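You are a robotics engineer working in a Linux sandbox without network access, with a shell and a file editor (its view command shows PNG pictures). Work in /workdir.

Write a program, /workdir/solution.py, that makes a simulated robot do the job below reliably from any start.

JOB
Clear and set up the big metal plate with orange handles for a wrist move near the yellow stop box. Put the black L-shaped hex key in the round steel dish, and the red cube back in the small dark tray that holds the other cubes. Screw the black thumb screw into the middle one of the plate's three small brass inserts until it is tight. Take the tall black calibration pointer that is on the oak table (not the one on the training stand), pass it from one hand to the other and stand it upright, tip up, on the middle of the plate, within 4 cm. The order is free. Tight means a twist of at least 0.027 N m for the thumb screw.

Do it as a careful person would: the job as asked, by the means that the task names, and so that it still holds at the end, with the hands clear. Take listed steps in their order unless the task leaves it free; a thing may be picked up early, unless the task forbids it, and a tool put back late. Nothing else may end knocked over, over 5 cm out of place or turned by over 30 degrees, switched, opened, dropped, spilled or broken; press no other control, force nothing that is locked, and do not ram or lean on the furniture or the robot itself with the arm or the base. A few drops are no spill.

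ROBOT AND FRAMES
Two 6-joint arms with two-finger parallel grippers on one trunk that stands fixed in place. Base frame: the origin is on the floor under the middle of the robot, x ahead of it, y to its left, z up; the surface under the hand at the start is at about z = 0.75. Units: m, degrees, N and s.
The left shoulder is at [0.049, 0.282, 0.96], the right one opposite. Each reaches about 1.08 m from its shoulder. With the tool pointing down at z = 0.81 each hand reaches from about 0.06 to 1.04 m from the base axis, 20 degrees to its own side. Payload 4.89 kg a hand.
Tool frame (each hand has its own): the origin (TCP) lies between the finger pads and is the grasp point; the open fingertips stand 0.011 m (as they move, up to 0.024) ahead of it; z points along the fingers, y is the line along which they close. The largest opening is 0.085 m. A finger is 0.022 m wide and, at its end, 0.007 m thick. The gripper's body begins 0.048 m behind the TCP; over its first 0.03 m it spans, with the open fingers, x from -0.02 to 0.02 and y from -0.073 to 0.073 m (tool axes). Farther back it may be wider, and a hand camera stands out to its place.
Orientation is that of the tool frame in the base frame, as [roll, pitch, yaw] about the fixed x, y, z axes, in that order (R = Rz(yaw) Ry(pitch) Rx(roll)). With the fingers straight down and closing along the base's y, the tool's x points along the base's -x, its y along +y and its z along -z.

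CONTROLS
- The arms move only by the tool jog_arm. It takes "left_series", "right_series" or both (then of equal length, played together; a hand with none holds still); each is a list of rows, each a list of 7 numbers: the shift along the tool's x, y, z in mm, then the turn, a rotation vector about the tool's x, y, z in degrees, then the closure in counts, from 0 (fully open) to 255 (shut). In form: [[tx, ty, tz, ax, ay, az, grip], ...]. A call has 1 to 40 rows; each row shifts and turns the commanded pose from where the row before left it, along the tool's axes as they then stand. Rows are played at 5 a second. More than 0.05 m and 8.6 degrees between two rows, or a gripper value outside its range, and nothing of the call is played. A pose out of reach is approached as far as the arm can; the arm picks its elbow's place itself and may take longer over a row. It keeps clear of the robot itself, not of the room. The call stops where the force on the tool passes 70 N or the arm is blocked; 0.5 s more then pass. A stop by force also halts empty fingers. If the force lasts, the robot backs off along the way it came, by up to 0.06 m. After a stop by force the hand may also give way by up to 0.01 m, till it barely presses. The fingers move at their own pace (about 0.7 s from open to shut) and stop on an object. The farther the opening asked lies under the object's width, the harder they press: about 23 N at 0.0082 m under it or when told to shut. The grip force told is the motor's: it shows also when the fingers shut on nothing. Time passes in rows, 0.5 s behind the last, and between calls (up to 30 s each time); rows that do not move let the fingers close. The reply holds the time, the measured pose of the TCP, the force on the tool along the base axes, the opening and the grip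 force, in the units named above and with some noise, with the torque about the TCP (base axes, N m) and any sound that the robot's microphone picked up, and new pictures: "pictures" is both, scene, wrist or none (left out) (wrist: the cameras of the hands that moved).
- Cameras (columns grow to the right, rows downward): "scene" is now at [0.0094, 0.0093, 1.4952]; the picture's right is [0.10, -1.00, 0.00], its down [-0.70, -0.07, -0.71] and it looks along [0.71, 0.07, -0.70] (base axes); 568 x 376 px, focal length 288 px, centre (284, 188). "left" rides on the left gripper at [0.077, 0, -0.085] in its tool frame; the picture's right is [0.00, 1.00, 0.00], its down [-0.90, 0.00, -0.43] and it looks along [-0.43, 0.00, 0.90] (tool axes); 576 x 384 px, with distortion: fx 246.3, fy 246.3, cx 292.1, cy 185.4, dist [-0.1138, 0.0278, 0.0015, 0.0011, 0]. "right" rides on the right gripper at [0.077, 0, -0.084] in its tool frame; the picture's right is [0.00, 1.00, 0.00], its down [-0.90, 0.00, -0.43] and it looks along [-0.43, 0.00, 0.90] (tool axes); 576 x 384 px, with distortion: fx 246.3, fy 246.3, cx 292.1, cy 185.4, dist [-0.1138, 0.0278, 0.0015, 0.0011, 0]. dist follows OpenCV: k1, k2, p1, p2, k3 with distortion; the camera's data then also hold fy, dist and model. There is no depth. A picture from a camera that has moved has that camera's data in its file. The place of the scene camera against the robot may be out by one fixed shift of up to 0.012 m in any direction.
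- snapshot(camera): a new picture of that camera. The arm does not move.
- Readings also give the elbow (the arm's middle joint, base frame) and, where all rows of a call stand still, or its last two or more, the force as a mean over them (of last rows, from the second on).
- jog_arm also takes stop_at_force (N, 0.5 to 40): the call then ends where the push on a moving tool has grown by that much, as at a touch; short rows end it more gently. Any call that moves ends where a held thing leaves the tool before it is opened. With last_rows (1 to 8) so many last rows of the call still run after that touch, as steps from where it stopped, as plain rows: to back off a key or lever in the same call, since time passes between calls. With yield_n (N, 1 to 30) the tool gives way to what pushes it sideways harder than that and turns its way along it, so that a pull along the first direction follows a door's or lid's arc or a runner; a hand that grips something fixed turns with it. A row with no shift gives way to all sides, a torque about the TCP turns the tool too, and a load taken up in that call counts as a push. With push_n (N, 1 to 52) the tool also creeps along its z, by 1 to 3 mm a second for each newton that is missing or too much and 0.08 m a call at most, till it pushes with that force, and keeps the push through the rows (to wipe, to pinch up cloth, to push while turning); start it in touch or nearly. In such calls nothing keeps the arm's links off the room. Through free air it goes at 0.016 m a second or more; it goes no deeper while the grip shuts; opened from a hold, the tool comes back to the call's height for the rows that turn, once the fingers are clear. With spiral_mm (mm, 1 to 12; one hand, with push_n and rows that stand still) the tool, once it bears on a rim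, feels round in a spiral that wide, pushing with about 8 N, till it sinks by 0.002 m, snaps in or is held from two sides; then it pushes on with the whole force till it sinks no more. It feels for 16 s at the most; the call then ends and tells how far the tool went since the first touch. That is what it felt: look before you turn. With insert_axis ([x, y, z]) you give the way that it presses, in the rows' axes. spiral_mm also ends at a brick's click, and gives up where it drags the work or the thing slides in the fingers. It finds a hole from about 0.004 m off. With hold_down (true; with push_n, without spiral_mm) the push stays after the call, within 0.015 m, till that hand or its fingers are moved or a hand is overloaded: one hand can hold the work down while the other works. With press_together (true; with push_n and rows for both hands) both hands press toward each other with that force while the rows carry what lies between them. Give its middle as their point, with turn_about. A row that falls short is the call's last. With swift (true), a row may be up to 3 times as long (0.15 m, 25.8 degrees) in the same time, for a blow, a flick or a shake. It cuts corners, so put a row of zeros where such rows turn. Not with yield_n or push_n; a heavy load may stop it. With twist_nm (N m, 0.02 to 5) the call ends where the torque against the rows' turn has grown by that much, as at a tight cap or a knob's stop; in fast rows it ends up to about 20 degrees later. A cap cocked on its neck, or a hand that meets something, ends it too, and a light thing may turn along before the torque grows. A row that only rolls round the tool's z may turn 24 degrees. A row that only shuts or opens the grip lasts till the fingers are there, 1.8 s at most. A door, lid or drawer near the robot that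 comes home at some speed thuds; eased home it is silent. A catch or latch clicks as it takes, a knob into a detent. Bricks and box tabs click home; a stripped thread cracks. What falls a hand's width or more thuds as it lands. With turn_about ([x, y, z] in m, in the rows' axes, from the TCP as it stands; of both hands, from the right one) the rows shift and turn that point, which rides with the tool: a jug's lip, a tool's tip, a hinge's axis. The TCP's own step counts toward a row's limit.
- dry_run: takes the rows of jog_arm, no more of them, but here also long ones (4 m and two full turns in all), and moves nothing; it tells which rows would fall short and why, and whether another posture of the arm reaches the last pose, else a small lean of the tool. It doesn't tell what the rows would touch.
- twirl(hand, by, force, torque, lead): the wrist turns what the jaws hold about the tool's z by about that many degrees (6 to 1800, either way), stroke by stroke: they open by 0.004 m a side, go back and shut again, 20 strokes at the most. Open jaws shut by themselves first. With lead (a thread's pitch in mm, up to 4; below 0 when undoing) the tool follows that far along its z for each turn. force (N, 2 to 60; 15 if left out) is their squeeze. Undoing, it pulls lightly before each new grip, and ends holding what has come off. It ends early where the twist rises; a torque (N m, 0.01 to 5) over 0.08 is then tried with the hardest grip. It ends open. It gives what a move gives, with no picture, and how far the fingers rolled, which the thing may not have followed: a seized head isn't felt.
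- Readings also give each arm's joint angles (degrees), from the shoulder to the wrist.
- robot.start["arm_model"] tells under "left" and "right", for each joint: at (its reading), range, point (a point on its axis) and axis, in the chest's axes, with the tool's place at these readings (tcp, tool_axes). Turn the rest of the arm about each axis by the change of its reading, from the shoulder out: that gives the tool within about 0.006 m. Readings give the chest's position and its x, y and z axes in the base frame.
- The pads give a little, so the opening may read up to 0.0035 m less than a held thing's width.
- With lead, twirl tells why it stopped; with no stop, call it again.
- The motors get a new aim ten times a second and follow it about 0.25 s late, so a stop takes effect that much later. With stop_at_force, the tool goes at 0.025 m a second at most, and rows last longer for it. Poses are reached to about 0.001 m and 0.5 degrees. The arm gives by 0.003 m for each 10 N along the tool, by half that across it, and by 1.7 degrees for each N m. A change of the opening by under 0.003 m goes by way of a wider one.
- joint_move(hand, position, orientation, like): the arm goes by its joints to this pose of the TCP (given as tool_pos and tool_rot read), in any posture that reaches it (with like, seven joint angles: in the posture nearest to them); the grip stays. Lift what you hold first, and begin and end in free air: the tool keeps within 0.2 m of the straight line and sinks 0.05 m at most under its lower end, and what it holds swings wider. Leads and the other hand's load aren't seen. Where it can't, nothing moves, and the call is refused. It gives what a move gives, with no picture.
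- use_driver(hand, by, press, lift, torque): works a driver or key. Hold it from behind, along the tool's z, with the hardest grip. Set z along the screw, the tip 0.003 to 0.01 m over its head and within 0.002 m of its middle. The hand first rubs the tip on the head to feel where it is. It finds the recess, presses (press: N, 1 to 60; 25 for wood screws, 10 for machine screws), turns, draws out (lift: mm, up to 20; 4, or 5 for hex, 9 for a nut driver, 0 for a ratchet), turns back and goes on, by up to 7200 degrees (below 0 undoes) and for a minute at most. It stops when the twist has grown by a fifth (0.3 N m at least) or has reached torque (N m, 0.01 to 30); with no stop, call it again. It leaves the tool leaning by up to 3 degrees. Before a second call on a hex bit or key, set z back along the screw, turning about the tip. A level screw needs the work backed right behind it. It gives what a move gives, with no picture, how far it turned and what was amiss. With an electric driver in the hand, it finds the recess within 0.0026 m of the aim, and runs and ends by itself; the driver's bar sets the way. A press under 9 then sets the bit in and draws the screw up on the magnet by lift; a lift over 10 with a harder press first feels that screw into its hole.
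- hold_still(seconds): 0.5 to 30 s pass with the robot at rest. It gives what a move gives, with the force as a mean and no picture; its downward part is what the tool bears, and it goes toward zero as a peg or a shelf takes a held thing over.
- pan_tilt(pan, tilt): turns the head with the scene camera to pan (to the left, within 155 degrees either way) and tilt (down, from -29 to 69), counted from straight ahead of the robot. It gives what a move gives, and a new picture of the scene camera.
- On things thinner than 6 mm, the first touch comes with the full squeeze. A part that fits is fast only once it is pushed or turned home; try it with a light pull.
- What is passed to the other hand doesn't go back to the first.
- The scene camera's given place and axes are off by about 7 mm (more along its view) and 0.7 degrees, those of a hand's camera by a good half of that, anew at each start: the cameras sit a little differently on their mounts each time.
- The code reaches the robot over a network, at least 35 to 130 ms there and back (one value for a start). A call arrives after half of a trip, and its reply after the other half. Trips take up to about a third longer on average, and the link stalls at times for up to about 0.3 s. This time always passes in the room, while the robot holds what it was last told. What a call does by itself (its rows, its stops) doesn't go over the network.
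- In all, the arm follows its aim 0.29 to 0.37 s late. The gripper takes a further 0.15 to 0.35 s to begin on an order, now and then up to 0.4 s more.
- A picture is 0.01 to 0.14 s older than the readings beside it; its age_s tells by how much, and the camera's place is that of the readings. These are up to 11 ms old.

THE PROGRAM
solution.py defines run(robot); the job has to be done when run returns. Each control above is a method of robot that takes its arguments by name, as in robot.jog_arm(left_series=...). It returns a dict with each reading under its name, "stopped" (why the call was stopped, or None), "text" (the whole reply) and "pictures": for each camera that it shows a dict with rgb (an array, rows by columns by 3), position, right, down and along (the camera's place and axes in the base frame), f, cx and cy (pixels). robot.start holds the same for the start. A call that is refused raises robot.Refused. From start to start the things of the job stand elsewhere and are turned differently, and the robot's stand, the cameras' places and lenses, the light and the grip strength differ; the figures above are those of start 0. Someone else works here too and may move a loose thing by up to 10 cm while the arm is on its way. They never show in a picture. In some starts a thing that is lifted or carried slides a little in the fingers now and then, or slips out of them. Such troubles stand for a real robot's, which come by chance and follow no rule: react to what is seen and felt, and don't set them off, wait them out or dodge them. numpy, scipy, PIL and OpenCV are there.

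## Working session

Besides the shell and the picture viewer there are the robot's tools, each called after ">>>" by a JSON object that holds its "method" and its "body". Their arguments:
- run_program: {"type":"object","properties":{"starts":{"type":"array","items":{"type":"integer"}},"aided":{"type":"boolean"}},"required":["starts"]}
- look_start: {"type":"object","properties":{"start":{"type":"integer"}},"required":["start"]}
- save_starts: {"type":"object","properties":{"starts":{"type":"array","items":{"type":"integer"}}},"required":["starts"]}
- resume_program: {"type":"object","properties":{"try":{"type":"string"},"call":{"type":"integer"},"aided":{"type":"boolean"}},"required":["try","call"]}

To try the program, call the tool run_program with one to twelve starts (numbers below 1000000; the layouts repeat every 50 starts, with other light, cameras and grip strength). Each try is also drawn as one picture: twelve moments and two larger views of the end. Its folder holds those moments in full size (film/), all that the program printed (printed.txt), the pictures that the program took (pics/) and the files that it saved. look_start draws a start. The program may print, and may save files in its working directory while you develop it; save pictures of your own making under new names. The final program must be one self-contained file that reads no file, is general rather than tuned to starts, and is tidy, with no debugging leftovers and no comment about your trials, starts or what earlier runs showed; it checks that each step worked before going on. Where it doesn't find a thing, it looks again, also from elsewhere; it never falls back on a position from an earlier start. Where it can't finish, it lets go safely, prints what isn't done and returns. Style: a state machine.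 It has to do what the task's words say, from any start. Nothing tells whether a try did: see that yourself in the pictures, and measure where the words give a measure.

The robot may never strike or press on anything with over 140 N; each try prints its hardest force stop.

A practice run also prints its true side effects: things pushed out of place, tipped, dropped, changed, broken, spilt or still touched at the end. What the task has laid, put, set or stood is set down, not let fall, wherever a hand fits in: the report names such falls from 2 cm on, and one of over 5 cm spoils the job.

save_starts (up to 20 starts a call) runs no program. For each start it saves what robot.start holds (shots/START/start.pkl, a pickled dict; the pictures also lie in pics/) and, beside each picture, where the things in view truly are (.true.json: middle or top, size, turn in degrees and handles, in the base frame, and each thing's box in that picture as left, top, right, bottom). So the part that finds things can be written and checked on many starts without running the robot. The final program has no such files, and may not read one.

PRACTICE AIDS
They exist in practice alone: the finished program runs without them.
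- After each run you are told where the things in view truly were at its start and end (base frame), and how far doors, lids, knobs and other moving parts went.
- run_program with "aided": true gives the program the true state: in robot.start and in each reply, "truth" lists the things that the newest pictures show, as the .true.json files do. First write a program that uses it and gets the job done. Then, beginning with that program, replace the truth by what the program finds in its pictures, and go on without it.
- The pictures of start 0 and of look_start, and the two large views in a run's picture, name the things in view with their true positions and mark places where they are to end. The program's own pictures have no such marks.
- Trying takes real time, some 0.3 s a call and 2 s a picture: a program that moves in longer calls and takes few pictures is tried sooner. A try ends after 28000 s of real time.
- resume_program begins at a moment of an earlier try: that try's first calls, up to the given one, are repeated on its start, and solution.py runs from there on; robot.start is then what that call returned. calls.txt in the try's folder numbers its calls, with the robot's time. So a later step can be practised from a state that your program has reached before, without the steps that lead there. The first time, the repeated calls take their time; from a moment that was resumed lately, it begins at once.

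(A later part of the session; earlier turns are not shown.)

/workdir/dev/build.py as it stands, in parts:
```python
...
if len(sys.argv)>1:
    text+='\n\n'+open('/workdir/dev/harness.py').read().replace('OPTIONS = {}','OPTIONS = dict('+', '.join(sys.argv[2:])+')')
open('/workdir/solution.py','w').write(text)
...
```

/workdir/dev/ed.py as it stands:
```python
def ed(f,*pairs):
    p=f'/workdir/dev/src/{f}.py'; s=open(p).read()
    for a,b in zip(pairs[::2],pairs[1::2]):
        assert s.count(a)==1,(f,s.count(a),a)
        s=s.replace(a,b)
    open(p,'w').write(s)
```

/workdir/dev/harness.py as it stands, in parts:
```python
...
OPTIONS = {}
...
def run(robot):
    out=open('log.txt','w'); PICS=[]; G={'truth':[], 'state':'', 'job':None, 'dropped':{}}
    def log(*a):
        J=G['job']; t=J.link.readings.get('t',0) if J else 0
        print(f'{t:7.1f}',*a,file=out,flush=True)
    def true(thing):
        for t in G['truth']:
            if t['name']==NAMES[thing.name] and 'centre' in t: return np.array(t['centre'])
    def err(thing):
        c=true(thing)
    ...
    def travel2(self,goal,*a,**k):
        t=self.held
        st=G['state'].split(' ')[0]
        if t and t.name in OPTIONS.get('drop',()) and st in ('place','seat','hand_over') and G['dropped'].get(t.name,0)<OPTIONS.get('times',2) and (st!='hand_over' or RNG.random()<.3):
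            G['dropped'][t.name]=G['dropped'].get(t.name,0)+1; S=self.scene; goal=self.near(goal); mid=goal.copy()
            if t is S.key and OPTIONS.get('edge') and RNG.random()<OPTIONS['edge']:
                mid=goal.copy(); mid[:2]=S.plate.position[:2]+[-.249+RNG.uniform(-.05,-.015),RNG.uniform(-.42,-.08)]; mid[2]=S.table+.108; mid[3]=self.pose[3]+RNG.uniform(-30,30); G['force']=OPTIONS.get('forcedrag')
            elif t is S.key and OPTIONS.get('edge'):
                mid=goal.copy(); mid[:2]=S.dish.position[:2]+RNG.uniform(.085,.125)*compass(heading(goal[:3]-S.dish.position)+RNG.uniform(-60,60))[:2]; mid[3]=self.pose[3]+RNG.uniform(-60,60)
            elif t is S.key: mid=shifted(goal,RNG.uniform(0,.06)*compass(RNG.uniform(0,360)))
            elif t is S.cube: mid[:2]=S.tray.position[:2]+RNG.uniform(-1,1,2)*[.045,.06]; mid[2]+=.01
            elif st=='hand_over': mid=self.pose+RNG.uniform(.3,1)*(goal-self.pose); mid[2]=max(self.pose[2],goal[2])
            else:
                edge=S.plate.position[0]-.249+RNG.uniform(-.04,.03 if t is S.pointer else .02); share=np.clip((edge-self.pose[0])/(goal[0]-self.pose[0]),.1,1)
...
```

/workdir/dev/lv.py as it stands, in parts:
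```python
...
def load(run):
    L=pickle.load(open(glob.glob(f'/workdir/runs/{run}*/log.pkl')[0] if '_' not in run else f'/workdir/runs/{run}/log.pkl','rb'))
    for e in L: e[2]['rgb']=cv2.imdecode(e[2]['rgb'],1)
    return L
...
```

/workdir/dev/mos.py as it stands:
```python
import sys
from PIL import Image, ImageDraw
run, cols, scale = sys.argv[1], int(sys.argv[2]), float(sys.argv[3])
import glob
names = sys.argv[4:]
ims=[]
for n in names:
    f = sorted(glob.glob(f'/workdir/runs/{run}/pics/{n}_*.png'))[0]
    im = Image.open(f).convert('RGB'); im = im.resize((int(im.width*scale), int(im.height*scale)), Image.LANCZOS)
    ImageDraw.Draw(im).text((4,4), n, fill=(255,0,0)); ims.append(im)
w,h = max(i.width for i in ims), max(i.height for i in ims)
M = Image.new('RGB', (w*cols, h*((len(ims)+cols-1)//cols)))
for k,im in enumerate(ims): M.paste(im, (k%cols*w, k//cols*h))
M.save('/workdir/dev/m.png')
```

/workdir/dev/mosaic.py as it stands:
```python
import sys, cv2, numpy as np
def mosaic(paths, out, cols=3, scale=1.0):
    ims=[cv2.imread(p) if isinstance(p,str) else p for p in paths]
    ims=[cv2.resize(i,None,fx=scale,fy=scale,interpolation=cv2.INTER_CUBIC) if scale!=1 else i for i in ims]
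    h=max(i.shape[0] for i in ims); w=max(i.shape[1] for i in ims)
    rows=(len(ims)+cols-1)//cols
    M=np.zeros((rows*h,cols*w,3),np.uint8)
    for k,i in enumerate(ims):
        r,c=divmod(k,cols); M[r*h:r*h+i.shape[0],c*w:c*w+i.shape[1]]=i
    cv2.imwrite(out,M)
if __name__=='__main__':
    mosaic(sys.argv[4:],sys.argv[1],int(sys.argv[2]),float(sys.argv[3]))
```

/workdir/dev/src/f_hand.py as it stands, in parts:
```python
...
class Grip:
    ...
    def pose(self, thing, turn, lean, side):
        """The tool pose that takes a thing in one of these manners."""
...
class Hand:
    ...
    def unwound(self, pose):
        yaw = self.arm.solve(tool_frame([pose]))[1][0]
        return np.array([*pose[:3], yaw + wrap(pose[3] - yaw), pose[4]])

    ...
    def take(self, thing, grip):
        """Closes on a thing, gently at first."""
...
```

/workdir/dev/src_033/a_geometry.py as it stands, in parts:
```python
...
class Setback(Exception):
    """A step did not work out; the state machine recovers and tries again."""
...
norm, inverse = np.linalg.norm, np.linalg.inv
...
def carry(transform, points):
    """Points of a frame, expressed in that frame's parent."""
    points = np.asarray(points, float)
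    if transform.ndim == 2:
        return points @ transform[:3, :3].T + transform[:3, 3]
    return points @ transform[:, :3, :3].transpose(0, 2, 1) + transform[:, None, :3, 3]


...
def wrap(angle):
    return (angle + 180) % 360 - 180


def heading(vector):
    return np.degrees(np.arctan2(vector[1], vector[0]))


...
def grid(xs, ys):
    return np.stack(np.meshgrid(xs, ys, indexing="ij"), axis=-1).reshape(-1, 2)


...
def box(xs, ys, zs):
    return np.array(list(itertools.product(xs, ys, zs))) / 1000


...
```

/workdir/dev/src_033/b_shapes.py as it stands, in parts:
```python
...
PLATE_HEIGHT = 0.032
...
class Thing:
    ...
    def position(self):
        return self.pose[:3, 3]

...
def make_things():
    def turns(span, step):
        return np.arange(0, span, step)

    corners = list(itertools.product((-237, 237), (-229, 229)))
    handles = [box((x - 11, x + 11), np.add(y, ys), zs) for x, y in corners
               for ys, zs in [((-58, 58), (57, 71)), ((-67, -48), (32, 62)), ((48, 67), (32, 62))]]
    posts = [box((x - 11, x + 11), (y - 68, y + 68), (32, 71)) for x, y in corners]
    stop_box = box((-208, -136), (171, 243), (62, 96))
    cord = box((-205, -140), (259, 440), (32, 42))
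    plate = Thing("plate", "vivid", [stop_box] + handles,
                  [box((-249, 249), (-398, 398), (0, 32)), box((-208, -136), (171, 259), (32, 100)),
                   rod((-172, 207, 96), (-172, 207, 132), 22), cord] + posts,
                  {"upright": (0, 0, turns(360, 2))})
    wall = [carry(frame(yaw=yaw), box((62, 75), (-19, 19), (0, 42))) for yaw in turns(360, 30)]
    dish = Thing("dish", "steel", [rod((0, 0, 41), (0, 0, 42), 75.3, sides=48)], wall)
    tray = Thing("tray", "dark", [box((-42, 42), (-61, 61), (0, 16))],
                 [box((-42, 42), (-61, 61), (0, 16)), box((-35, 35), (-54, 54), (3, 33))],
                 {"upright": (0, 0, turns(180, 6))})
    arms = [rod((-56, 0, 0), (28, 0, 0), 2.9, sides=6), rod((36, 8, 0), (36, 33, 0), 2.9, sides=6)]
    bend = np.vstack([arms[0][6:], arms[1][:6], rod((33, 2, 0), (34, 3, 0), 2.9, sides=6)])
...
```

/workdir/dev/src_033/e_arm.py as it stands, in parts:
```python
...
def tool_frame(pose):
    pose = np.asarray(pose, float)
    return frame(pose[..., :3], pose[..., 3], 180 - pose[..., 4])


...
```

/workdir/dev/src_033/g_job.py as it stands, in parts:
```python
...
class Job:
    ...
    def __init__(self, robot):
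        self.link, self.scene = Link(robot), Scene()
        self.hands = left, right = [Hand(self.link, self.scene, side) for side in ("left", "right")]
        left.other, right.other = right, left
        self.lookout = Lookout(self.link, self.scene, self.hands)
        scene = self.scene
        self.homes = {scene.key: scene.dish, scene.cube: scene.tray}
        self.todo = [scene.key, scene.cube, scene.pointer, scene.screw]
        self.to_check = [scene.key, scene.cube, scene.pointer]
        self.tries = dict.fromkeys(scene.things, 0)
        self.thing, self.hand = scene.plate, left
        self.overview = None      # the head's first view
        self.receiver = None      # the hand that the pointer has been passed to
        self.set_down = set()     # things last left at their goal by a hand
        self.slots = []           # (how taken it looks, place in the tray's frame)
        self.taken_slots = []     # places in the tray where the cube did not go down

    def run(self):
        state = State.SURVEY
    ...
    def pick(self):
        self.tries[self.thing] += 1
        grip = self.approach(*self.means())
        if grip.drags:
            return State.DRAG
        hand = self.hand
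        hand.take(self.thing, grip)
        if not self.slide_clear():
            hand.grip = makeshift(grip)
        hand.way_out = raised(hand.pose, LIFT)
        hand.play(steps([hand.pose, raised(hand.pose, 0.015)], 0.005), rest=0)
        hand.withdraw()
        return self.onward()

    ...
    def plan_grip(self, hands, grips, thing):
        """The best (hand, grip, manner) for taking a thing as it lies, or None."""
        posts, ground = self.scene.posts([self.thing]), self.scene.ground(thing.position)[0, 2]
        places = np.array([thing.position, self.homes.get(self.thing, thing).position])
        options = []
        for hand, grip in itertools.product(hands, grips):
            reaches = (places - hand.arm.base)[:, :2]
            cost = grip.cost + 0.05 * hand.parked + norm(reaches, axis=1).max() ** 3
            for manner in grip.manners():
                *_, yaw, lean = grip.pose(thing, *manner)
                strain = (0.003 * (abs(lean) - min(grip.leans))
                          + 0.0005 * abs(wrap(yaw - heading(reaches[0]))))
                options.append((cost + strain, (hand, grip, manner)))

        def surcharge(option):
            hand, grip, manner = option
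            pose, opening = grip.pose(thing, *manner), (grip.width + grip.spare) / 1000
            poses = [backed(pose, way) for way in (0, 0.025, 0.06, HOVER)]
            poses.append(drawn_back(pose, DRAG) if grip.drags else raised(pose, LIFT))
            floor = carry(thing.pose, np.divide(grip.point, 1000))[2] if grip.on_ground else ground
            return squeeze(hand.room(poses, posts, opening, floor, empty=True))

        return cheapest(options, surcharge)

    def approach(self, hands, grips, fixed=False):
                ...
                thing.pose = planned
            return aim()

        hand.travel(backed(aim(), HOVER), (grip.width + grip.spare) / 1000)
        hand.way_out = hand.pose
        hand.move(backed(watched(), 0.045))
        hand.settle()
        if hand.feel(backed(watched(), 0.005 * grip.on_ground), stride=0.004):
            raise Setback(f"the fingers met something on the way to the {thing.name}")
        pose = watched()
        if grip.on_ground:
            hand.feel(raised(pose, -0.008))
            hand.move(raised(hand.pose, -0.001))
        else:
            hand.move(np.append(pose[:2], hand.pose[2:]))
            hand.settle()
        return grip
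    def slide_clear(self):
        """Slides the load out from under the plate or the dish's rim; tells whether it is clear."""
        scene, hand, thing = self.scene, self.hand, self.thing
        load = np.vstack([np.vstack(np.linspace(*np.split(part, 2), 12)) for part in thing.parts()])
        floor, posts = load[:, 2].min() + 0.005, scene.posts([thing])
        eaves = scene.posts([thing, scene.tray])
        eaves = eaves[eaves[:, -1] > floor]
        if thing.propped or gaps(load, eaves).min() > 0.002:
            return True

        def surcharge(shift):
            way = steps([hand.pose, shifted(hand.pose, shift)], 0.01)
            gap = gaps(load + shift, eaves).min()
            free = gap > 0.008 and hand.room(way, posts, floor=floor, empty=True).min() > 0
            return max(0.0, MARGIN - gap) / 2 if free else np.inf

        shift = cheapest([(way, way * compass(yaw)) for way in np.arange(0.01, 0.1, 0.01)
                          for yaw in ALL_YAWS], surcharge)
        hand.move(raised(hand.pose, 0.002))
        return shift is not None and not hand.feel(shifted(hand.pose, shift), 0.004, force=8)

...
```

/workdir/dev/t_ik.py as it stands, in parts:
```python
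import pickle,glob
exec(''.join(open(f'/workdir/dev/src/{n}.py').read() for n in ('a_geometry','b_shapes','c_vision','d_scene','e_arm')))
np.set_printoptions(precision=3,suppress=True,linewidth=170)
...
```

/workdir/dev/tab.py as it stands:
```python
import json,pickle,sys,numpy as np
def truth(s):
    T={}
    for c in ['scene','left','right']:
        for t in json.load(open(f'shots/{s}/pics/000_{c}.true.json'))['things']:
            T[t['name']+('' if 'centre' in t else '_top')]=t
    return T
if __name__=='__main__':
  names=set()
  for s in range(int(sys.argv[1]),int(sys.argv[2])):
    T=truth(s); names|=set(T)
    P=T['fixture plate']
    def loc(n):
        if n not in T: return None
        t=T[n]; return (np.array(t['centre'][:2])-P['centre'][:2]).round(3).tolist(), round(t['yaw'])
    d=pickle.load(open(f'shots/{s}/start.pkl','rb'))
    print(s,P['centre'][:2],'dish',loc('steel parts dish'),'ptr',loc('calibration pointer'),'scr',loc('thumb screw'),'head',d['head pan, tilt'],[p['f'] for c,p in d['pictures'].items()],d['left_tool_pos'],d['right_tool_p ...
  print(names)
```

```bash
cd /workdir; python3 dev/mos.py 033_start28 4 0.7 401 404 413 415 417 419 431 433 435 438 440 452 454 456 458 460; sed -n 375,402p runs/033_start28/calls.txt | tr '\n' ';'; grep -n "def gaps" -A16 dev/src/a_geometry*;  grep -n "def squeeze" -A30 dev/src/*
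```

```text
375 978.9 s jog_arm;376 979.8 s jog_arm;377 981.8 s jog_arm;378 982.8 s jog_arm;379 985.1 s jog_arm;380 986.1 s jog_arm;381 988.5 s jog_arm;382 989.5 s jog_arm;383 994.8 s jog_arm;384 995.8 s jog_arm;385 997.5 s jog_arm;386 998.6 s jog_arm;387 999.6 s jog_arm;388 1002.6 s jog_arm;389 1003.6 s jog_arm;390 1006.0 s jog_arm;391 1007.1 s jog_arm;392 1008.9 s jog_arm;393 1010.7 s jog_arm;394 1012.0 s jog_arm;395 1013.3 s jog_arm;396 1014.6 s jog_arm;397 1017.2 s hold_still;398 1018.6 s jog_arm;399 1021.9 s jog_arm;400 1022.8 s jog_arm;401 1025.9 s jog_arm;402 1026.9 s jog_arm;dev/src/e_arm.py:62:def squeeze(room, least=0.001):
dev/src/e_arm.py-63-    """The cost of having only this much room at some poses."""
dev/src/e_arm.py-64-    if room.min() < least:
dev/src/e_arm.py-65-        return np.inf
dev/src/e_arm.py-66-    return 10 * (MARGIN - room).clip(0).sum() + 200 * (0.003 - room).clip(0).sum()
dev/src/e_arm.py-67-
dev/src/e_arm.py-68-
dev/src/e_arm.py-69-def cheapest(options, surcharge):
dev/src/e_arm.py-70-    """The best of some (cost, option) pairs, or None. Surcharges are only worked out as needed."""
dev/src/e_arm.py-71-    best, lowest = None, np.inf
dev/src/e_arm.py-72-    for cost, option in sorted(options, key=lambda pair: pair[0]):
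dev/src/e_arm.py-73-        if cost >= lowest:
dev/src/e_arm.py-74-            break
dev/src/e_arm.py-75-        cost += surcharge(option)
dev/src/e_arm.py-76-        if cost < lowest:
dev/src/e_arm.py-77-            best, lowest = option, cost
dev/src/e_arm.py-78-    return best
dev/src/e_arm.py-79-
dev/src/e_arm.py-80-
dev/src/e_arm.py-81-class Arm:
dev/src/e_arm.py-82-    """Where an arm's links are for given frames of its tool, with the elbow up."""
dev/src/e_arm.py-83-
dev/src/e_arm.py-84-    def __init__(self, start, side):
dev/src/e_arm.py-85-        model = start["arm_model"][side]
dev/src/e_arm.py-86-        points, axes = np.array(model["point"]), np.array(model["axis"])
dev/src/e_arm.py-87-        self.sign = 1 if side == "left" else -1
dev/src/e_arm.py-88-        self.base = points[0] @ np.array(start["chest axes"]) + start["chest position"]
dev/src/e_arm.py-89-        self.upper, self.fore = norm(np.cross(points[[3, 4]] - points[[1, 3]], axes[1]), axis=1)
dev/src/e_arm.py-90-        self.offset = abs((points[5] - points[0]) @ axes[1])
dev/src/e_arm.py-91-        self.wrist = abs((points[6] - points[5]) @ axes[5])
dev/src/e_arm.py-92-        self.flange = abs((model["tcp"] - points[5]) @ axes[6])
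```

View /workdir/dev/m.png

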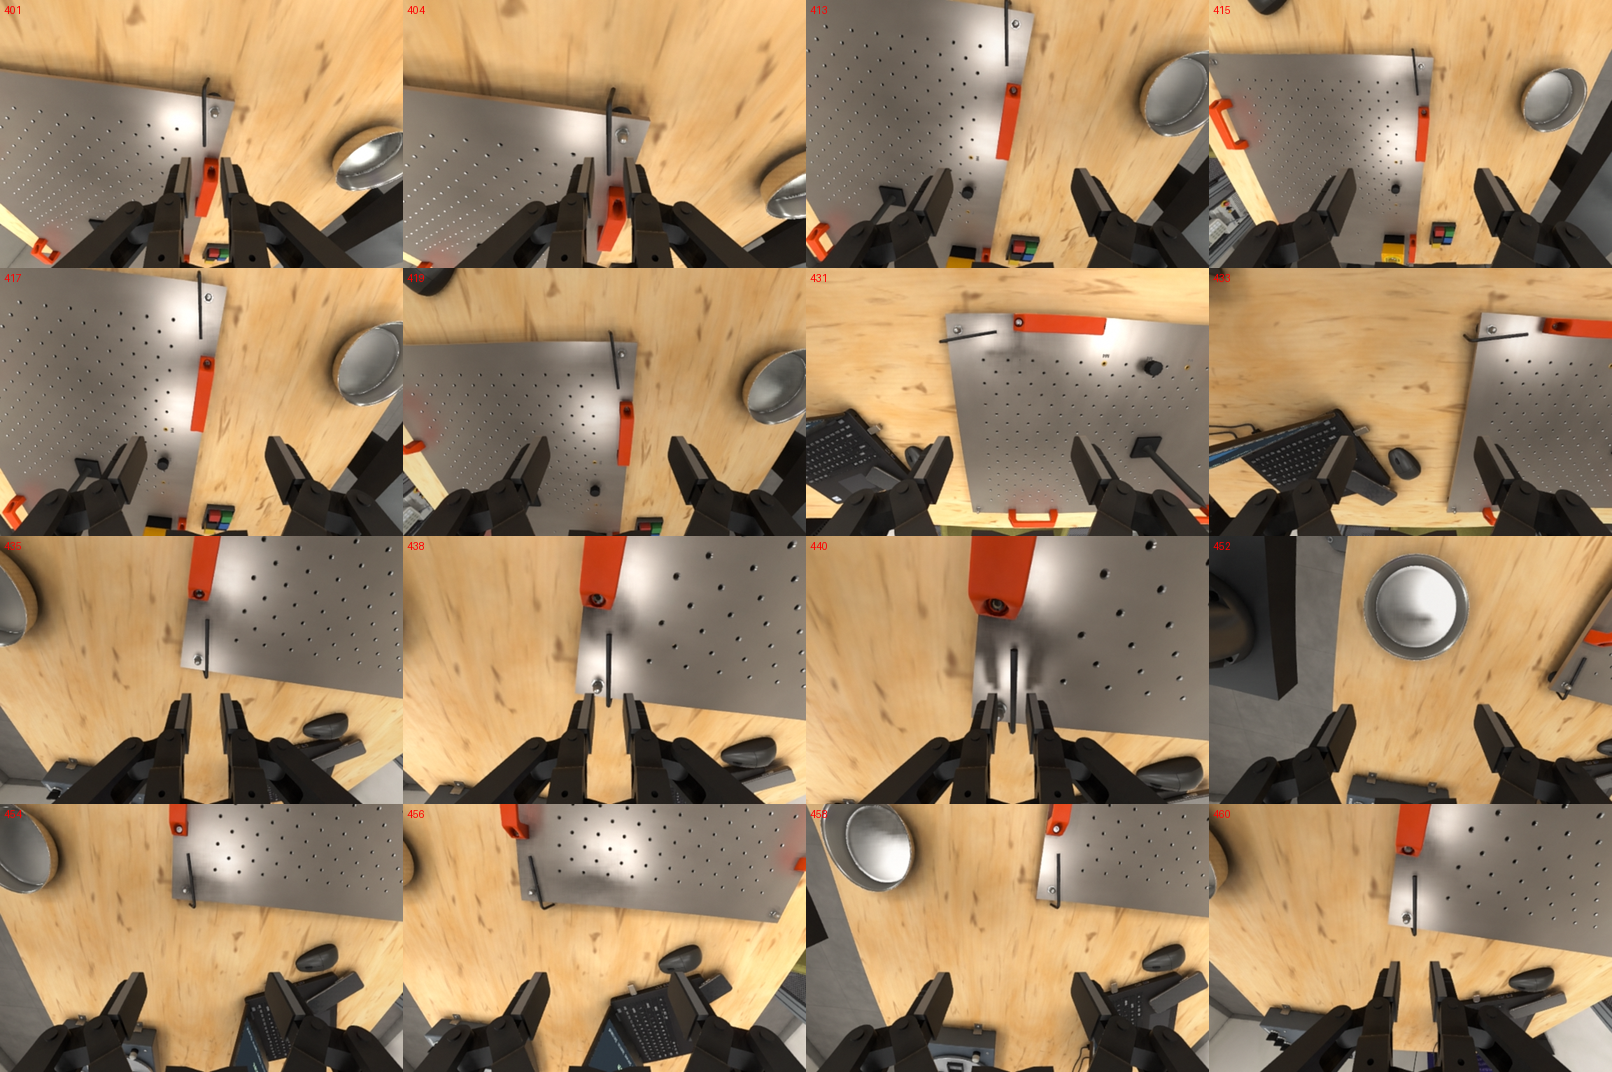

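```bash
cd /workdir; grep -n "def gaps" -A12 dev/src/*; grep -n "^MARGIN" dev/src/*; head -30 dev/src/a_geometry*; cat dev/ed.py; grep -n "def rod" -A12 dev/src/*
```

```text
dev/src/e_arm.py:53:def gaps(points, posts):
dev/src/e_arm.py-54-    """How far each point is from the nearest post."""
dev/src/e_arm.py-55-    x, y, z = np.moveaxis(points[..., None].astype(np.float32), -2, 0)
dev/src/e_arm.py-56-    middle_x, middle_y, cosine, sine, half_x, half_y, top = posts.astype(np.float32).T
dev/src/e_arm.py-57-    along = np.abs((x - middle_x) * cosine + (y - middle_y) * sine) - half_x
dev/src/e_arm.py-58-    across = np.abs((y - middle_y) * cosine - (x - middle_x) * sine) - half_y
dev/src/e_arm.py-59-    return np.maximum(np.maximum(along, across), z - top).min(axis=-1)
dev/src/e_arm.py-60-
dev/src/e_arm.py-61-
dev/src/e_arm.py-62-def squeeze(room, least=0.001):
dev/src/e_arm.py-63-    """The cost of having only this much room at some poses."""
dev/src/e_arm.py-64-    if room.min() < least:
dev/src/e_arm.py-65-        return np.inf
dev/src/e_arm.py:5:MARGIN = 0.025   # the room that a move keeps wherever it can
"""Clears the fixture plate and sets it up for a wrist move.

The hex key goes into the dish, the red cube into the tray, the pointer from hand to hand onto
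the middle of the plate and the thumb screw into the middle insert. Things are found by fitting
their known shapes to the pictures, and moves are checked against a model of arms and table.
Lengths are in metres and angles in degrees, except that shapes are drawn up in millimetres.
"""
import copy
import enum
import itertools
from dataclasses import dataclass, replace

import cv2
import numpy as np
from scipy import ndimage
from scipy.optimize import least_squares
from scipy.spatial.distance import cdist
from scipy.spatial.transform import Rotation


class Setback(Exception):
    """A step did not work out; the state machine recovers and tries again."""


FAILURES = (Setback, ValueError, IndexError)   # the last two: a picture that cannot be evaluated


# ------------------------------------------------------------------------------------ geometry

UP = np.array([0.0, 0.0, 1.0])
def ed(f,*pairs):
    p=f'/workdir/dev/src/{f}.py'; s=open(p).read()
    for a,b in zip(pairs[::2],pairs[1::2]):
        assert s.count(a)==1,(f,s.count(a),a)
        s=s.replace(a,b)
    open(p,'w').write(s)
dev/src/a_geometry.py:87:def rod(start, end, radius, end_radius=None, sides=20):
dev/src/a_geometry.py-88-    """Corners of a prism or cone between two points."""
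dev/src/a_geometry.py-89-    start, end = np.array(start, float), np.array(end, float)
dev/src/a_geometry.py-90-    axis = (end - start) / norm(end - start)
dev/src/a_geometry.py-91-    first = np.cross(axis, UP) if abs(axis[2]) < 0.9 else np.array([1.0, 0.0, 0.0])
dev/src/a_geometry.py-92-    angles = np.arange(sides) * 2 * np.pi / sides
dev/src/a_geometry.py-93-    ring = np.outer(np.cos(angles), first) + np.outer(np.sin(angles), np.cross(axis, first))
dev/src/a_geometry.py-94-    return np.vstack([start + radius * ring, end + (end_radius or radius) * ring]) / 1000
dev/src/a_geometry.py-95-
dev/src/a_geometry.py-96-
dev/src/a_geometry.py-97-def border(flat_parts, parts, spacing, gap):
dev/src/a_geometry.py-98-    """Samples the outline that convex parts have together in a flat picture of them.
dev/src/a_geometry.py-99-
```

```bash
cd /workdir/dev; python3 - <<'E'
from ed import ed
ed('b_shapes', '''    cord = box((-205, -140), (259, 440), (32, 42))
''', '''    cord = box((-205, -140), (259, 440), (32, 42))
    nuts = [box((x - 6, x + 6), (y - 6, y + 6), (32, 46)) for x, y in grid((-228, 228), (-380, 380))]
'''.replace("    nuts = [box((x - 6, x + 6), (y - 6, y + 6), (32, 46)) for x, y in grid((-228, 228), (-380, 380))]", "    cap_nuts = [box((x - 6, x + 6), (y - 6, y + 6), (32, 46))\n                for x, y in itertools.product((-228, 228), (-380, 380))]"),
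'22), cord] + posts,', '22), cord] + posts + cap_nuts,')
ed('g_job',
'''        self.taken_slots = []     # places in the tray where the cube did not go down
''','''        self.taken_slots = []     # places in the tray where the cube did not go down
        self.blocked_grips = []   # since the last pick that worked
''',
'''        hand.take(self.thing, grip)
        if not self.slide_clear():''','''        hand.take(self.thing, grip)
        self.blocked_grips = []
        if not self.slide_clear():''',
'''            cost = grip.cost + 0.05 * hand.parked + norm(reaches, axis=1).max() ** 3
''','''            cost = grip.cost + 0.5 * self.blocked_grips.count(grip)
            cost += 0.05 * hand.parked + norm(reaches, axis=1).max() ** 3
''',
'''            raise Setback(f"the fingers met something on the way''','''            self.blocked_grips.append(grip)
            raise Setback(f"the fingers met something on the way''',
'''        floor, posts = load[:, 2].min() + 0.005, scene.posts([thing])
        eaves = scene.posts([thing, scene.tray])
''','''        floor = (thing.position[2] if thing.stance == "hooked" else load[:, 2].min()) + 0.005
        posts, eaves = scene.posts([thing]), scene.posts([thing, scene.tray])
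''')
s=open('harness.py').read()
s=s.replace("    out=open('log.txt','w');","""    if 'arm_model' not in robot.start:
        old=pickle.load(open(f'/workdir/shots/{OPTIONS["start"]}/start.pkl','rb')); pics={c:robot.snapshot(camera=c)['pictures'][c] for c in ('left','right','scene')}
        robot.start={**old,**robot.start,'pictures':pics}
    out=open('log.txt','w');""")
open('harness.py','w').write(s)
E
cat build.py; cat mock.py | head -30; awk 'length>100' src/*.py
```

```text
import sys,glob
src=[open(f).read().rstrip('\n') for f in sorted(glob.glob('/workdir/dev/src/[a-z]_*.py'))]
text='\n\n\n'.join(src)+'\n'
if len(sys.argv)>1:
    text+='\n\n'+open('/workdir/dev/harness.py').read().replace('OPTIONS = {}','OPTIONS = dict('+', '.join(sys.argv[2:])+')')
open('/workdir/solution.py','w').write(text)
print(text.count('\n'),'lines')
import pickle,json,sys,time,glob,collections
exec('\n'.join(open(f).read() for f in sorted(glob.glob('/workdir/dev/src/[a-z]_*.py'))))
from tab import truth
import os; os.chdir('/workdir')
np.set_printoptions(precision=3,suppress=True,linewidth=170)
NAMES={'plate':'fixture plate','dish':'steel parts dish','tray':'cube tray','hex key':'hex key','red cube':'red practice cube','thumb screw':'thumb screw','pointer':'calibration pointer'}
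class Mock:
    class Refused(Exception): pass
    def __init__(s,n,seed,move,drop):
        s.start=pickle.load(open(f'shots/{n}/start.pkl','rb')); s.W=W=Scene(); T=truth(n); s.rng=np.random.default_rng(seed); s.move,s.drop=move,drop
        P=np.array([*T['fixture plate']['centre'][:2],.75]); W.plate.pose=frame(P)
        def put(t,xy,yaw): t.pose=frame(W.ground(np.array(xy))[0],yaw)@t.resting('upright')
        put(W.key,P[:2]+[-.052,-.16],-90); put(W.cube,P[:2]+[-.057,0],0); put(W.screw,P[:2]+[-.457,.03],0)
        put(W.pointer,T.get('calibration pointer',{'centre':P+[-.53,-.22,0]})['centre'][:2],20); put(W.tray,P[:2]+[-.345,.195],0); put(W.dish,T.get('steel parts dish',{'centre':P+[-.43,-.33,0]})['centre'][:2],0)
        s.T={h:frame(s.start[h+'_tool_pos'],*s.start[h+'_tool_rot'][::-1]) for h in('left','right')}; s.w={h:.085 for h in s.T}; s.held={h:None for h in s.T}; s.t=0; s.calls=s.pics=0; s.turns=0; s.log=[]
    def reply(s,stopped=None,pics=()):
        r={'stopped':stopped,'pictures':{p:s.start['pictures'][p] for p in pics}}; s.calls+=1; s.pics+=len(pics); s.t+=0.6
        for h,T in s.T.items():
            r[h+'_tool_pos']=T[:3,3].copy(); r[h+'_tool_rot']=Rotation.from_matrix(T[:3,:3]).as_euler('xyz',degrees=True); r[h+'_gripper_width']=s.w[h]
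        return r
    def scatter(s,t,radius,stance,turn):
        for _ in range(200):
            p=s.W.ground(t.position+s.rng.uniform(0.3,1)*radius*compass(s.rng.uniform(0,360)))[0]
            pose=frame(p,s.rng.uniform(0,360) if turn else heading(t.pose[:,0]))@t.resting(stance); pts=carry(pose,np.vstack(t.solid)); posts=s.W.posts([t])
            if gaps(pts,posts[posts[:,-1]>p[2]+.002]).min()>0.008 and np.ptp(s.W.ground(pts)[:,2])==0 and s.W.in_work_area(pts).all(): t.pose,t.stance=pose,stance; return
            radius*=1.01
    def rest(s,t):
        up=t.pose[2,:3]; t.stance=max(t.stances,key=lambda k:t.resting(k)[2,:3]@up)
        if t is s.W.screw and abs(up[2])<.8: t.stance='lying' if up[2]<.25 else 'leaning'; t.pose=frame(s.W.ground(t.position)[0],heading(t.pose[:,2]))@t.resting(t.stance)
    def jog_arm(s,pictures=None,stop_at_force=None,twist_nm=None,left_series=None,right_series=None,**kw):
```

>>> {"method": "save_starts", "body": {"starts": [28]}}

```text
shots/28: start.pkl, pics/000_scene.true.json, pics/000_right.true.json, pics/000_left.true.json
```

```bash
cd /workdir; python3 dev/build.py dev start=28 "only=['hex key']"
```

```text
1959 lines
```

>>> {"method": "resume_program", "body": {"try": "033_start28", "call": 91}}

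```text
start 28: the program crashed; ended at 198 s after 0 calls; force stops 0; side effects: hex key was dropped, not set down; hex key was let fall 8 cm into its place; picture: runs/035_start28/film.png
truly, at the start (base frame, m): hex key middle [0.87, -0.18, 0.784], turned -90.0 degrees; parts dish top [0.375, -0.338, 0.764], turned -83.0 degrees; red practice cube middle [0.85, -0.01, 0.797], turned -90.0 degrees; cube tray top [0.562, 0.185, 0.752], turned -90.0 degrees; calibration pointer middle [0.288, -0.064, 0.818], turned 77.0 degrees; fixture plate middle [0.907, -0.01, 0.785], turned -90.0 degrees; yellow box stop release knob middle [0.735, 0.197, 0.874], turned to -0.0 degrees (shut 0.0, open 40.0); green practice cube middle [0.543, 0.147, 0.768], turned -88.0 degrees; blue practice cube middle [0.543, 0.185, 0.768], turned -90.0 degrees; black practice cube middle [0.581, 0.185, 0.768], turned -89.0 degrees; yellow stop box middle [0.735, 0.204, 0.823], turned -90.0 degrees; yellow practice cube middle [0.581, 0.223, 0.768], turned -91.0 degrees; cube tray middle [0.562, 0.185, 0.758], turned -90.0 degrees; thumb screw middle [0.45, 0.02, 0.764], turned -90.0 degrees; steel parts dish middle [0.375, -0.338, 0.771], turned -83.0 degrees
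truly, at the end (base frame, m): hex key middle [0.679, -0.357, 0.784], turned -88.0 degrees; parts dish top [0.375, -0.338, 0.764], turned -83.0 degrees; red practice cube middle [0.85, -0.01, 0.797], turned -90.0 degrees; cube tray top [0.562, 0.185, 0.752], turned -90.0 degrees; calibration pointer middle [0.288, -0.064, 0.818], turned 77.0 degrees; fixture plate middle [0.907, -0.01, 0.785], turned -90.0 degrees; steel parts dish middle [0.375, -0.338, 0.771], turned -83.0 degrees; thumb screw middle [0.45, 0.02, 0.764], turned -90.0 degrees
truly, parts that move: yellow box stop release knob turns from 0 (shut) to 40 (open) degrees: -0 at the start, -0 to -0 on the way, -0 at the end; laptop enter key slides from 0 (shut) to 1 (open) mm: -0 at the start, -0 to -0 on the way, -0 at the end
Traceback (most recent call last):
  File "solution.py", line 1903, in run
    travel=Hand.travel; RNG=np.random.default_rng(int(robot.start['pictures']['scene']['rgb'].sum())+OPTIONS.get('seed',0))
                                                      ~~~~~~~~~~~~~~~~~~~~~~~^^^^^^^^^
KeyError: 'scene'
```

```bash
cd /workdir; python3 - <<'E'
s=open('dev/harness.py').read()
s=s.replace("    if 'arm_model' not in robot.start:\n","    if 'start' in OPTIONS:\n")
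open('dev/harness.py','w').write(s)
E
python3 dev/build.py dev start=28 "only=['hex key']"
```

```text
1959 lines
```

>>> {"method": "resume_program", "body": {"try": "033_start28", "call": 91}}

```text
start 28: the program ran to its end; ended at 436 s after 113 calls; force stops 0; side effects: none; picture: runs/036_start28/film.png
truly, at the start (base frame, m): hex key middle [0.87, -0.18, 0.784], turned -90.0 degrees; parts dish top [0.375, -0.338, 0.764], turned -83.0 degrees; red practice cube middle [0.85, -0.01, 0.797], turned -90.0 degrees; cube tray top [0.562, 0.185, 0.752], turned -90.0 degrees; calibration pointer middle [0.288, -0.064, 0.818], turned 77.0 degrees; fixture plate middle [0.907, -0.01, 0.785], turned -90.0 degrees; yellow box stop release knob middle [0.735, 0.197, 0.874], turned to -0.0 degrees (shut 0.0, open 40.0); green practice cube middle [0.543, 0.147, 0.768], turned -88.0 degrees; blue practice cube middle [0.543, 0.185, 0.768], turned -90.0 degrees; black practice cube middle [0.581, 0.185, 0.768], turned -89.0 degrees; yellow stop box middle [0.735, 0.204, 0.823], turned -90.0 degrees; yellow practice cube middle [0.581, 0.223, 0.768], turned -91.0 degrees; cube tray middle [0.562, 0.185, 0.758], turned -90.0 degrees; thumb screw middle [0.45, 0.02, 0.764], turned -90.0 degrees; steel parts dish middle [0.375, -0.338, 0.771], turned -83.0 degrees
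truly, at the end (base frame, m): hex key middle [0.377, -0.339, 0.766], turned -61.0 degrees; parts dish top [0.375, -0.338, 0.764], turned -83.0 degrees; red practice cube middle [0.85, -0.01, 0.797], turned -90.0 degrees; cube tray top [0.562, 0.185, 0.752], turned -90.0 degrees; middle threaded brass insert middle [0.729, -0.073, 0.778], turned -90.0 degrees; calibration pointer middle [0.288, -0.064, 0.818], turned 77.0 degrees; fixture plate middle [0.907, -0.01, 0.785], turned -90.0 degrees; steel parts dish middle [0.375, -0.338, 0.771], turned -83.0 degrees; turntable power switch middle [0.352, -0.85, 0.823], turned to 0.0 degrees (shut 0.0, open 60.0)
truly, parts that move: yellow box stop release knob turns from 0 (shut) to 40 (open) degrees: -0 at the start, -0 to -0 on the way, -0 at the end; yellow box stop button slides from 0 (shut) to 5 (open) mm: -0 at the start, -0 to -0 on the way, -0 at the end; laptop lid turns from 0 (shut) to 113 (open) degrees: 113.1 at the start, 113.1 to 113.1 on the way, 113.1 at the end; mouse wheel turns from 0 (shut) to 360 (open) degrees: -0 at the start, -0 to -0 on the way, -0 at the end; laptop enter key slides from 0 (shut) to 1 (open) mm: -0 at the start, -0 to -0 on the way, -0 at the end; turntable power switch turns from 0 (shut) to 60 (open) degrees: 0 at the start, 0 to 0 on the way, 0 at the end
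PLACE: the hex key slipped out of the right hand
All done.
```

```bash
cd /workdir; grep -v "^ *[0-9.]* *jog_arm\|pan_tilt" runs/036_start28/log.txt | cut -c1-170 | tail -50; cat dev/lv.py | head -20
```

```text
  272.7   spot red cube OK 0.90 true None pic#12 cpu 0.2
  272.7   spot thumb screw OK 1.11 true None pic#12 cpu 0.6
  272.7   spot hex key OK 0.55 true None pic#12 cpu 0.8
  280.4   spot pointer OK 0.99 true None pic#13 cpu 0.4
  284.5   spot dish OK 0.99 true None pic#14 cpu 0.0
  289.5   spot tray OK 0.97 true None pic#15 cpu 0.1
  293.1   spot thumb screw OK 0.99 true None pic#16 cpu 0.1
  299.5   spot3 thumb screw OK 0.98 true None pic#16 cpu 0.3
  304.4   spot red cube OK 0.86 true None pic#19 cpu 0.1
  307.4   spot2 red cube OK 0.80 true None pic#19 cpu 0.2
  311.9   spot hex key OK 0.99 true None pic#21 cpu 0.3
  311.9 STATE CHOOSE hex key
  311.9 STATE FIND hex key
  316.0   spot dish OK 0.99 true None pic#22 cpu 0.0
  319.8   spot hex key OK 0.96 true None pic#23 cpu 0.3
  319.8 STATE PICK hex key
  319.8   plan ('right', (0, 0, 0), (180, 0, 1), '')
  327.4   track hex key OK 0.97 true None pic#24 cpu 0.0
  331.3   track hex key OK 0.96 true None pic#25 cpu 0.0
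  335.5   track hex key OK 0.88 true None pic#26 cpu 0.0
  344.8   slide_clear -> True
  347.5 STATE PLACE hex key
  355.1     hold_still r 0 {'seconds': 2} [   0.5335   -0.3379    0.8318 -240.0003   -0.1   ] w 0.02 F [-0.4, 0.6, 0.1]   
  355.1 SETBACK place the hex key slipped out of the right hand
  355.1 STATE RECOVER hex key
  355.1 STATE FIND hex key
  359.1   spot dish OK 0.99 true None pic#27 cpu 0.0
  362.5   spot hex key OK 0.98 true None pic#28 cpu 0.3
  365.9   spot hex key OK 0.98 true None pic#29 cpu 0.3
  365.9 STATE PICK hex key
  365.9   plan ('right', (-35, 0, 0), (0, 0, 1), '')
  373.2   track hex key OK 0.98 true None pic#30 cpu 0.0
  376.9   track hex key OK 0.94 true None pic#31 cpu 0.0
  381.1   track hex key OK 0.97 true None pic#32 cpu 0.0
  393.0   slide_clear -> True
  395.8 STATE PLACE hex key
  404.4   run_in -> True
  405.4   track dish OK 0.99 true None pic#33 cpu 0.0
  411.5   track dish OK 0.99 true None pic#34 cpu 0.0
  416.7   lower -> -0.00033086470088983244
  421.1 STATE FIND hex key
  423.8   spot dish OK 0.99 true None pic#35 cpu 0.0
  426.4   spot hex key OK 0.92 true None pic#36 cpu 0.5
  426.4 STATE CHOOSE hex key
  426.4 STATE FIND hex key
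  429.5   spot dish OK 0.99 true None pic#37 cpu 0.0
  432.2   spot hex key OK 0.91 true None pic#38 cpu 0.5
  432.2 STATE CHOOSE hex key
  432.2 STATE FINISH hex key
  436.3 END cpu 12.839461775
"""lv.py run cols scale idx|tag ... : shows logged pictures with the fitted outlines"""
import pickle,sys,glob,time
exec('\n'.join(open(f).read() for f in sorted(glob.glob('/workdir/dev/src/[a-d]_*.py'))))
from mosaic import mosaic
THINGS={t.name:t for t in make_things()}
NAMES={'plate':'fixture plate','dish':'steel parts dish','tray':'cube tray','hex key':'hex key','red cube':'red practice cube','thumb screw':'thumb screw','pointer':'calibration pointer'}
def load(run):
    L=pickle.load(open(glob.glob(f'/workdir/runs/{run}*/log.pkl')[0] if '_' not in run else f'/workdir/runs/{run}/log.pkl','rb'))
    for e in L: e[2]['rgb']=cv2.imdecode(e[2]['rgb'],1)
    return L
def view(e):
    f=e[3].get('fits')
    return View(e[2],f[-1][4],f[-1][5]) if f else View(e[2],camera_pose(e[2]))
def bgr(v): return np.ascontiguousarray(v.rgb[...,::-1].clip(0,255).astype(np.uint8))
def draw(v,im,parts,col):
    for p in parts: cv2.polylines(im,[cv2.convexHull(np.round(v.project(p)*16).astype(np.int32))],True,col,1,cv2.LINE_AA,4)
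def picture(i,e,outline=True):
    v=view(e); im=bgr(v)
    for name,ok,pose,*_ in e[3].get('fits',[]):
        if pose is not None and outline: draw(v,im,[carry(pose,p) for p in THINGS[name].seen],(0,255,0) if ok else (0,0,255))
```

```bash
cd /workdir; python3 - <<'E'
s=open('dev/harness.py').read()
s=s.replace("            if t is S.key and OPTIONS.get('edge') and RNG","""            if t is S.key and OPTIONS.get('corner'):
                mid=self.pose.copy(); mid[3]+=wrap(S.plate.yaw-90+RNG.uniform(-10,10)-heading(t.pose[:,0])); mid=self.unwound(mid); placed=tool_frame(mid)@self.hold
                mid[:3]+=carry(S.plate.pose,[-.228+RNG.uniform(.011,.024),-.398+RNG.uniform(.013,.028),PLATE_HEIGHT+.024])-placed[:3,3]
            elif t is S.key and OPTIONS.get('edge') and RNG""")
open('dev/harness.py','w').write(s)
E
python3 dev/build.py dev "only=['hex key']" "drop=['hex key']" times=3 corner=1
```

```text
1962 lines
```

>>> {"method": "run_program", "body": {"starts": [128,120,124]}}

```text
start 128: the program ran to its end; ended at 379 s after 173 calls; force stops 0; side effects: none; picture: runs/037_start128/film.png
truly, at the start (base frame, m): hex key middle [0.87, -0.18, 0.784], turned -90.0 degrees; parts dish top [0.375, -0.338, 0.764], turned -83.0 degrees; red practice cube middle [0.85, -0.01, 0.797], turned -90.0 degrees; cube tray top [0.562, 0.185, 0.752], turned -90.0 degrees; calibration pointer middle [0.288, -0.064, 0.818], turned 77.0 degrees; fixture plate middle [0.907, -0.01, 0.785], turned -90.0 degrees; yellow box stop release knob middle [0.735, 0.197, 0.874], turned to -0.0 degrees (shut 0.0, open 40.0); blue practice cube middle [0.543, 0.185, 0.768], turned -90.0 degrees; green practice cube middle [0.543, 0.147,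 0.768], turned -88.0 degrees; black practice cube middle [0.581, 0.185, 0.768], turned -89.0 degrees; yellow practice cube middle [0.581, 0.223, 0.768], turned -91.0 degrees; steel parts dish middle [0.375, -0.338, 0.771], turned -83.0 degrees; yellow stop box middle [0.735, 0.204, 0.823], turned -90.0 degrees; cube tray middle [0.562, 0.185, 0.758], turned -90.0 degrees; thumb screw middle [0.45, 0.02, 0.764], turned -90.0 degrees
truly, at the end (base frame, m): hex key middle [0.374, -0.343, 0.766], turned -123.0 degrees; parts dish top [0.375, -0.338, 0.764], turned -83.0 degrees; red practice cube middle [0.85, -0.01, 0.797], turned -90.0 degrees; cube tray top [0.562, 0.185, 0.752], turned -90.0 degrees; middle threaded brass insert middle [0.729, -0.073, 0.778], turned -90.0 degrees; calibration pointer middle [0.288, -0.064, 0.818], turned 77.0 degrees; fixture plate middle [0.907, -0.01, 0.785], turned -90.0 degrees; steel parts dish middle [0.375, -0.338, 0.771], turned -83.0 degrees; turntable power switch middle [0.352, -0.85, 0.823], turned to 0.0 degrees (shut 0.0, open 60.0)
truly, parts that move: yellow box stop release knob turns from 0 (shut) to 40 (open) degrees: -0 at the start, -0 to -0 on the way, -0 at the end; yellow box stop button slides from 0 (shut) to 5 (open) mm: -0 at the start, -0 to -0 on the way, -0 at the end; mouse wheel turns from 0 (shut) to 360 (open) degrees: -0 at the start, -0 to -0 on the way, -0 at the end; laptop enter key slides from 0 (shut) to 1 (open) mm: -0 at the start, -0 to -0 on the way, -0 at the end; laptop power key slides from 0 (shut) to 1 (open) mm: -0 at the start, -0 to -0 on the way, -0 at the end; laptop lid turns from 0 (shut) to 113 (open) degrees: 113.1 at the start, 113.1 to 113.1 on the way, 113.1 at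 the end; laptop space key slides from 0 (shut) to 1 (open) mm: -0 at the start, -0 to -0 on the way, -0 at the end; turntable power switch turns from 0 (shut) to 60 (open) degrees: 0 at the start, 0 to 0 on the way, 0 at the end
PLACE: the hex key slipped out of the right hand
PLACE: the hex key slipped out of the right hand
PLACE: the hex key slipped out of the right hand
All done.

start 120: the program ran to its end; ended at 319 s after 151 calls; force stops 0; side effects: none; picture: runs/037_start120/film.png
truly, at the start (base frame, m): hex key middle [0.87, -0.08, 0.784], turned -90.0 degrees; parts dish top [0.367, -0.229, 0.764], turned -66.0 degrees; red practice cube middle [0.85, 0.09, 0.797], turned -90.0 degrees; cube tray top [0.562, 0.285, 0.752], turned -90.0 degrees; calibration pointer middle [0.349, 0.055, 0.818], turned -160.0 degrees; fixture plate middle [0.907, 0.09, 0.785], turned -90.0 degrees; yellow box stop release knob middle [0.735, 0.297, 0.874], turned to -0.0 degrees (shut 0.0, open 40.0); green practice cube middle [0.543, 0.247, 0.768], turned -88.0 degrees; blue practice cube middle [0.543, 0.285, 0.768], turned -90.0 degrees; black practice cube middle [0.581, 0.285, 0.768], turned -89.0 degrees; yellow practice cube middle [0.581, 0.323, 0.768], turned -91.0 degrees; cube tray middle [0.562, 0.285, 0.758], turned -90.0 degrees; thumb screw middle [0.45, 0.12, 0.764], turned -90.0 degrees; yellow stop box middle [0.735, 0.304, 0.823], turned -90.0 degrees; steel parts dish middle [0.367, -0.229, 0.771], turned -66.0 degrees
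truly, at the end (base frame, m): hex key middle [0.366, -0.229, 0.766], turned -97.0 degrees; parts dish top [0.367, -0.229, 0.764], turned -66.0 degrees; red practice cube middle [0.85, 0.09, 0.797], turned -90.0 degrees; cube tray top [0.562, 0.285, 0.752], turned -90.0 degrees; middle threaded brass insert middle [0.729, 0.027, 0.778], turned -90.0 degrees; calibration pointer middle [0.349, 0.055, 0.818], turned -160.0 degrees; fixture plate middle [0.907, 0.09, 0.785], turned -90.0 degrees; turntable power switch middle [0.352, -0.75, 0.823], turned to 0.0 degrees (shut 0.0, open 60.0); turntable mode switch middle [0.352, -0.805, 0.823], turned to 0.0 degrees (shut 0.0, open 60.0); yellow practice cube middle [0.581, 0.323, 0.768], turned -91.0 degrees; turntable speed switch middle [0.352, -0.86, 0.823], turned to 0.0 degrees (shut 0.0, open 60.0); blue practice cube middle [0.543, 0.285, 0.768], turned -90.0 degrees; steel parts dish middle [0.367, -0.229, 0.771], turned -66.0 degrees
truly, parts that move: yellow box stop release knob turns from 0 (shut) to 40 (open) degrees: -0 at the start, -0 to -0 on the way, -0 at the end; turntable power switch turns from 0 (shut) to 60 (open) degrees: 0 at the start, 0 to 0 on the way, 0 at the end; yellow box stop button slides from 0 (shut) to 5 (open) mm: -0 at the start, -0 to -0 on the way, -0 at the end; mouse wheel turns from 0 (shut) to 360 (open) degrees: -0 at the start, -0 to -0 on the way, -0 at the end; turntable mode switch turns from 0 (shut) to 60 (open) degrees: 0 at the start, 0 to 0 on the way, 0 at the end; turntable speed switch turns from 0 (shut) to 60 (open) degrees: 0 at the start, 0 to 0 on the way, 0 at the end
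PLACE: the hex key slipped out of the right hand
PLACE: the hex key slipped out of the right hand
PLACE: the hex key slipped out of the right hand
All done.

start 124: the program ran to its end; ended at 442 s after 218 calls; force stops 0; side effects: parts dish was pushed out of place; picture: runs/037_start124/film.png
truly, at the start (base frame, m): hex key middle [0.87, -0.13, 0.784], turned -90.0 degrees; parts dish top [0.52, -0.203, 0.764], turned 139.0 degrees; red practice cube middle [0.85, 0.04, 0.797], turned -90.0 degrees; cube tray top [0.562, 0.235, 0.752], turned -90.0 degrees; calibration pointer middle [0.352, -0.142, 0.818], turned -162.0 degrees; fixture plate middle [0.907, 0.04, 0.785], turned -90.0 degrees; yellow box stop release knob middle [0.735, 0.247, 0.874], turned to -0.0 degrees (shut 0.0, open 40.0); steel parts dish middle [0.52, -0.203, 0.771], turned 139.0 degrees; yellow stop box middle [0.735, 0.254, 0.823], turned -90.0 degrees; green practice cube middle [0.543, 0.197, 0.768], turned -88.0 degrees; black practice cube middle [0.581, 0.235, 0.768], turned -89.0 degrees; blue practice cube middle [0.543, 0.235, 0.768], turned -90.0 degrees; yellow practice cube middle [0.581, 0.273, 0.768], turned -91.0 degrees; cube tray middle [0.562, 0.235, 0.758], turned -90.0 degrees; thumb screw middle [0.45, 0.07, 0.764], turned -90.0 degrees
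truly, at the end (base frame, m): hex key middle [0.49, -0.162, 0.766], turned -59.0 degrees; parts dish top [0.49, -0.163, 0.764], turned 134.0 degrees; red practice cube middle [0.85, 0.04, 0.797], turned -90.0 degrees; cube tray top [0.562, 0.235, 0.752], turned -90.0 degrees; middle threaded brass insert middle [0.729, -0.023, 0.778], turned -90.0 degrees; calibration pointer middle [0.352, -0.142, 0.818], turned -162.0 degrees; fixture plate middle [0.907, 0.04, 0.785], turned -90.0 degrees; turntable power switch middle [0.352, -0.8, 0.823], turned to 0.0 degrees (shut 0.0, open 60.0); turntable mode switch middle [0.352, -0.855, 0.823], turned to 0.0 degrees (shut 0.0, open 60.0)
truly, parts that move: yellow box stop release knob turns from 0 (shut) to 40 (open) degrees: -0 at the start, -0 to -0 on the way, -0 at the end; turntable power switch turns from 0 (shut) to 60 (open) degrees: 0 at the start, 0 to 0 on the way, 0 at the end; yellow box stop button slides from 0 (shut) to 5 (open) mm: -0 at the start, -0 to -0 on the way, -0 at the end; mouse wheel turns from 0 (shut) to 360 (open) degrees: -0 at the start, -0 to -0 on the way, -0 at the end; laptop enter key slides from 0 (shut) to 1 (open) mm: -0 at the start, -0 to -0 on the way, -0 at the end; laptop lid turns from 0 (shut) to 113 (open) degrees: 113.1 at the start, 113.1 to 113.1 on the way, 113.1 at the end; turntable mode switch turns from 0 (shut) to 60 (open) degrees: 0 at the start, 0 to 0 on the way, 0 at the end
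PLACE: the hex key slipped out of the right hand
PLACE: the hex key slipped out of the right hand
PICK: the hex key slipped out of the right hand
PLACE: the hex key slipped out of the right hand
All done.
```

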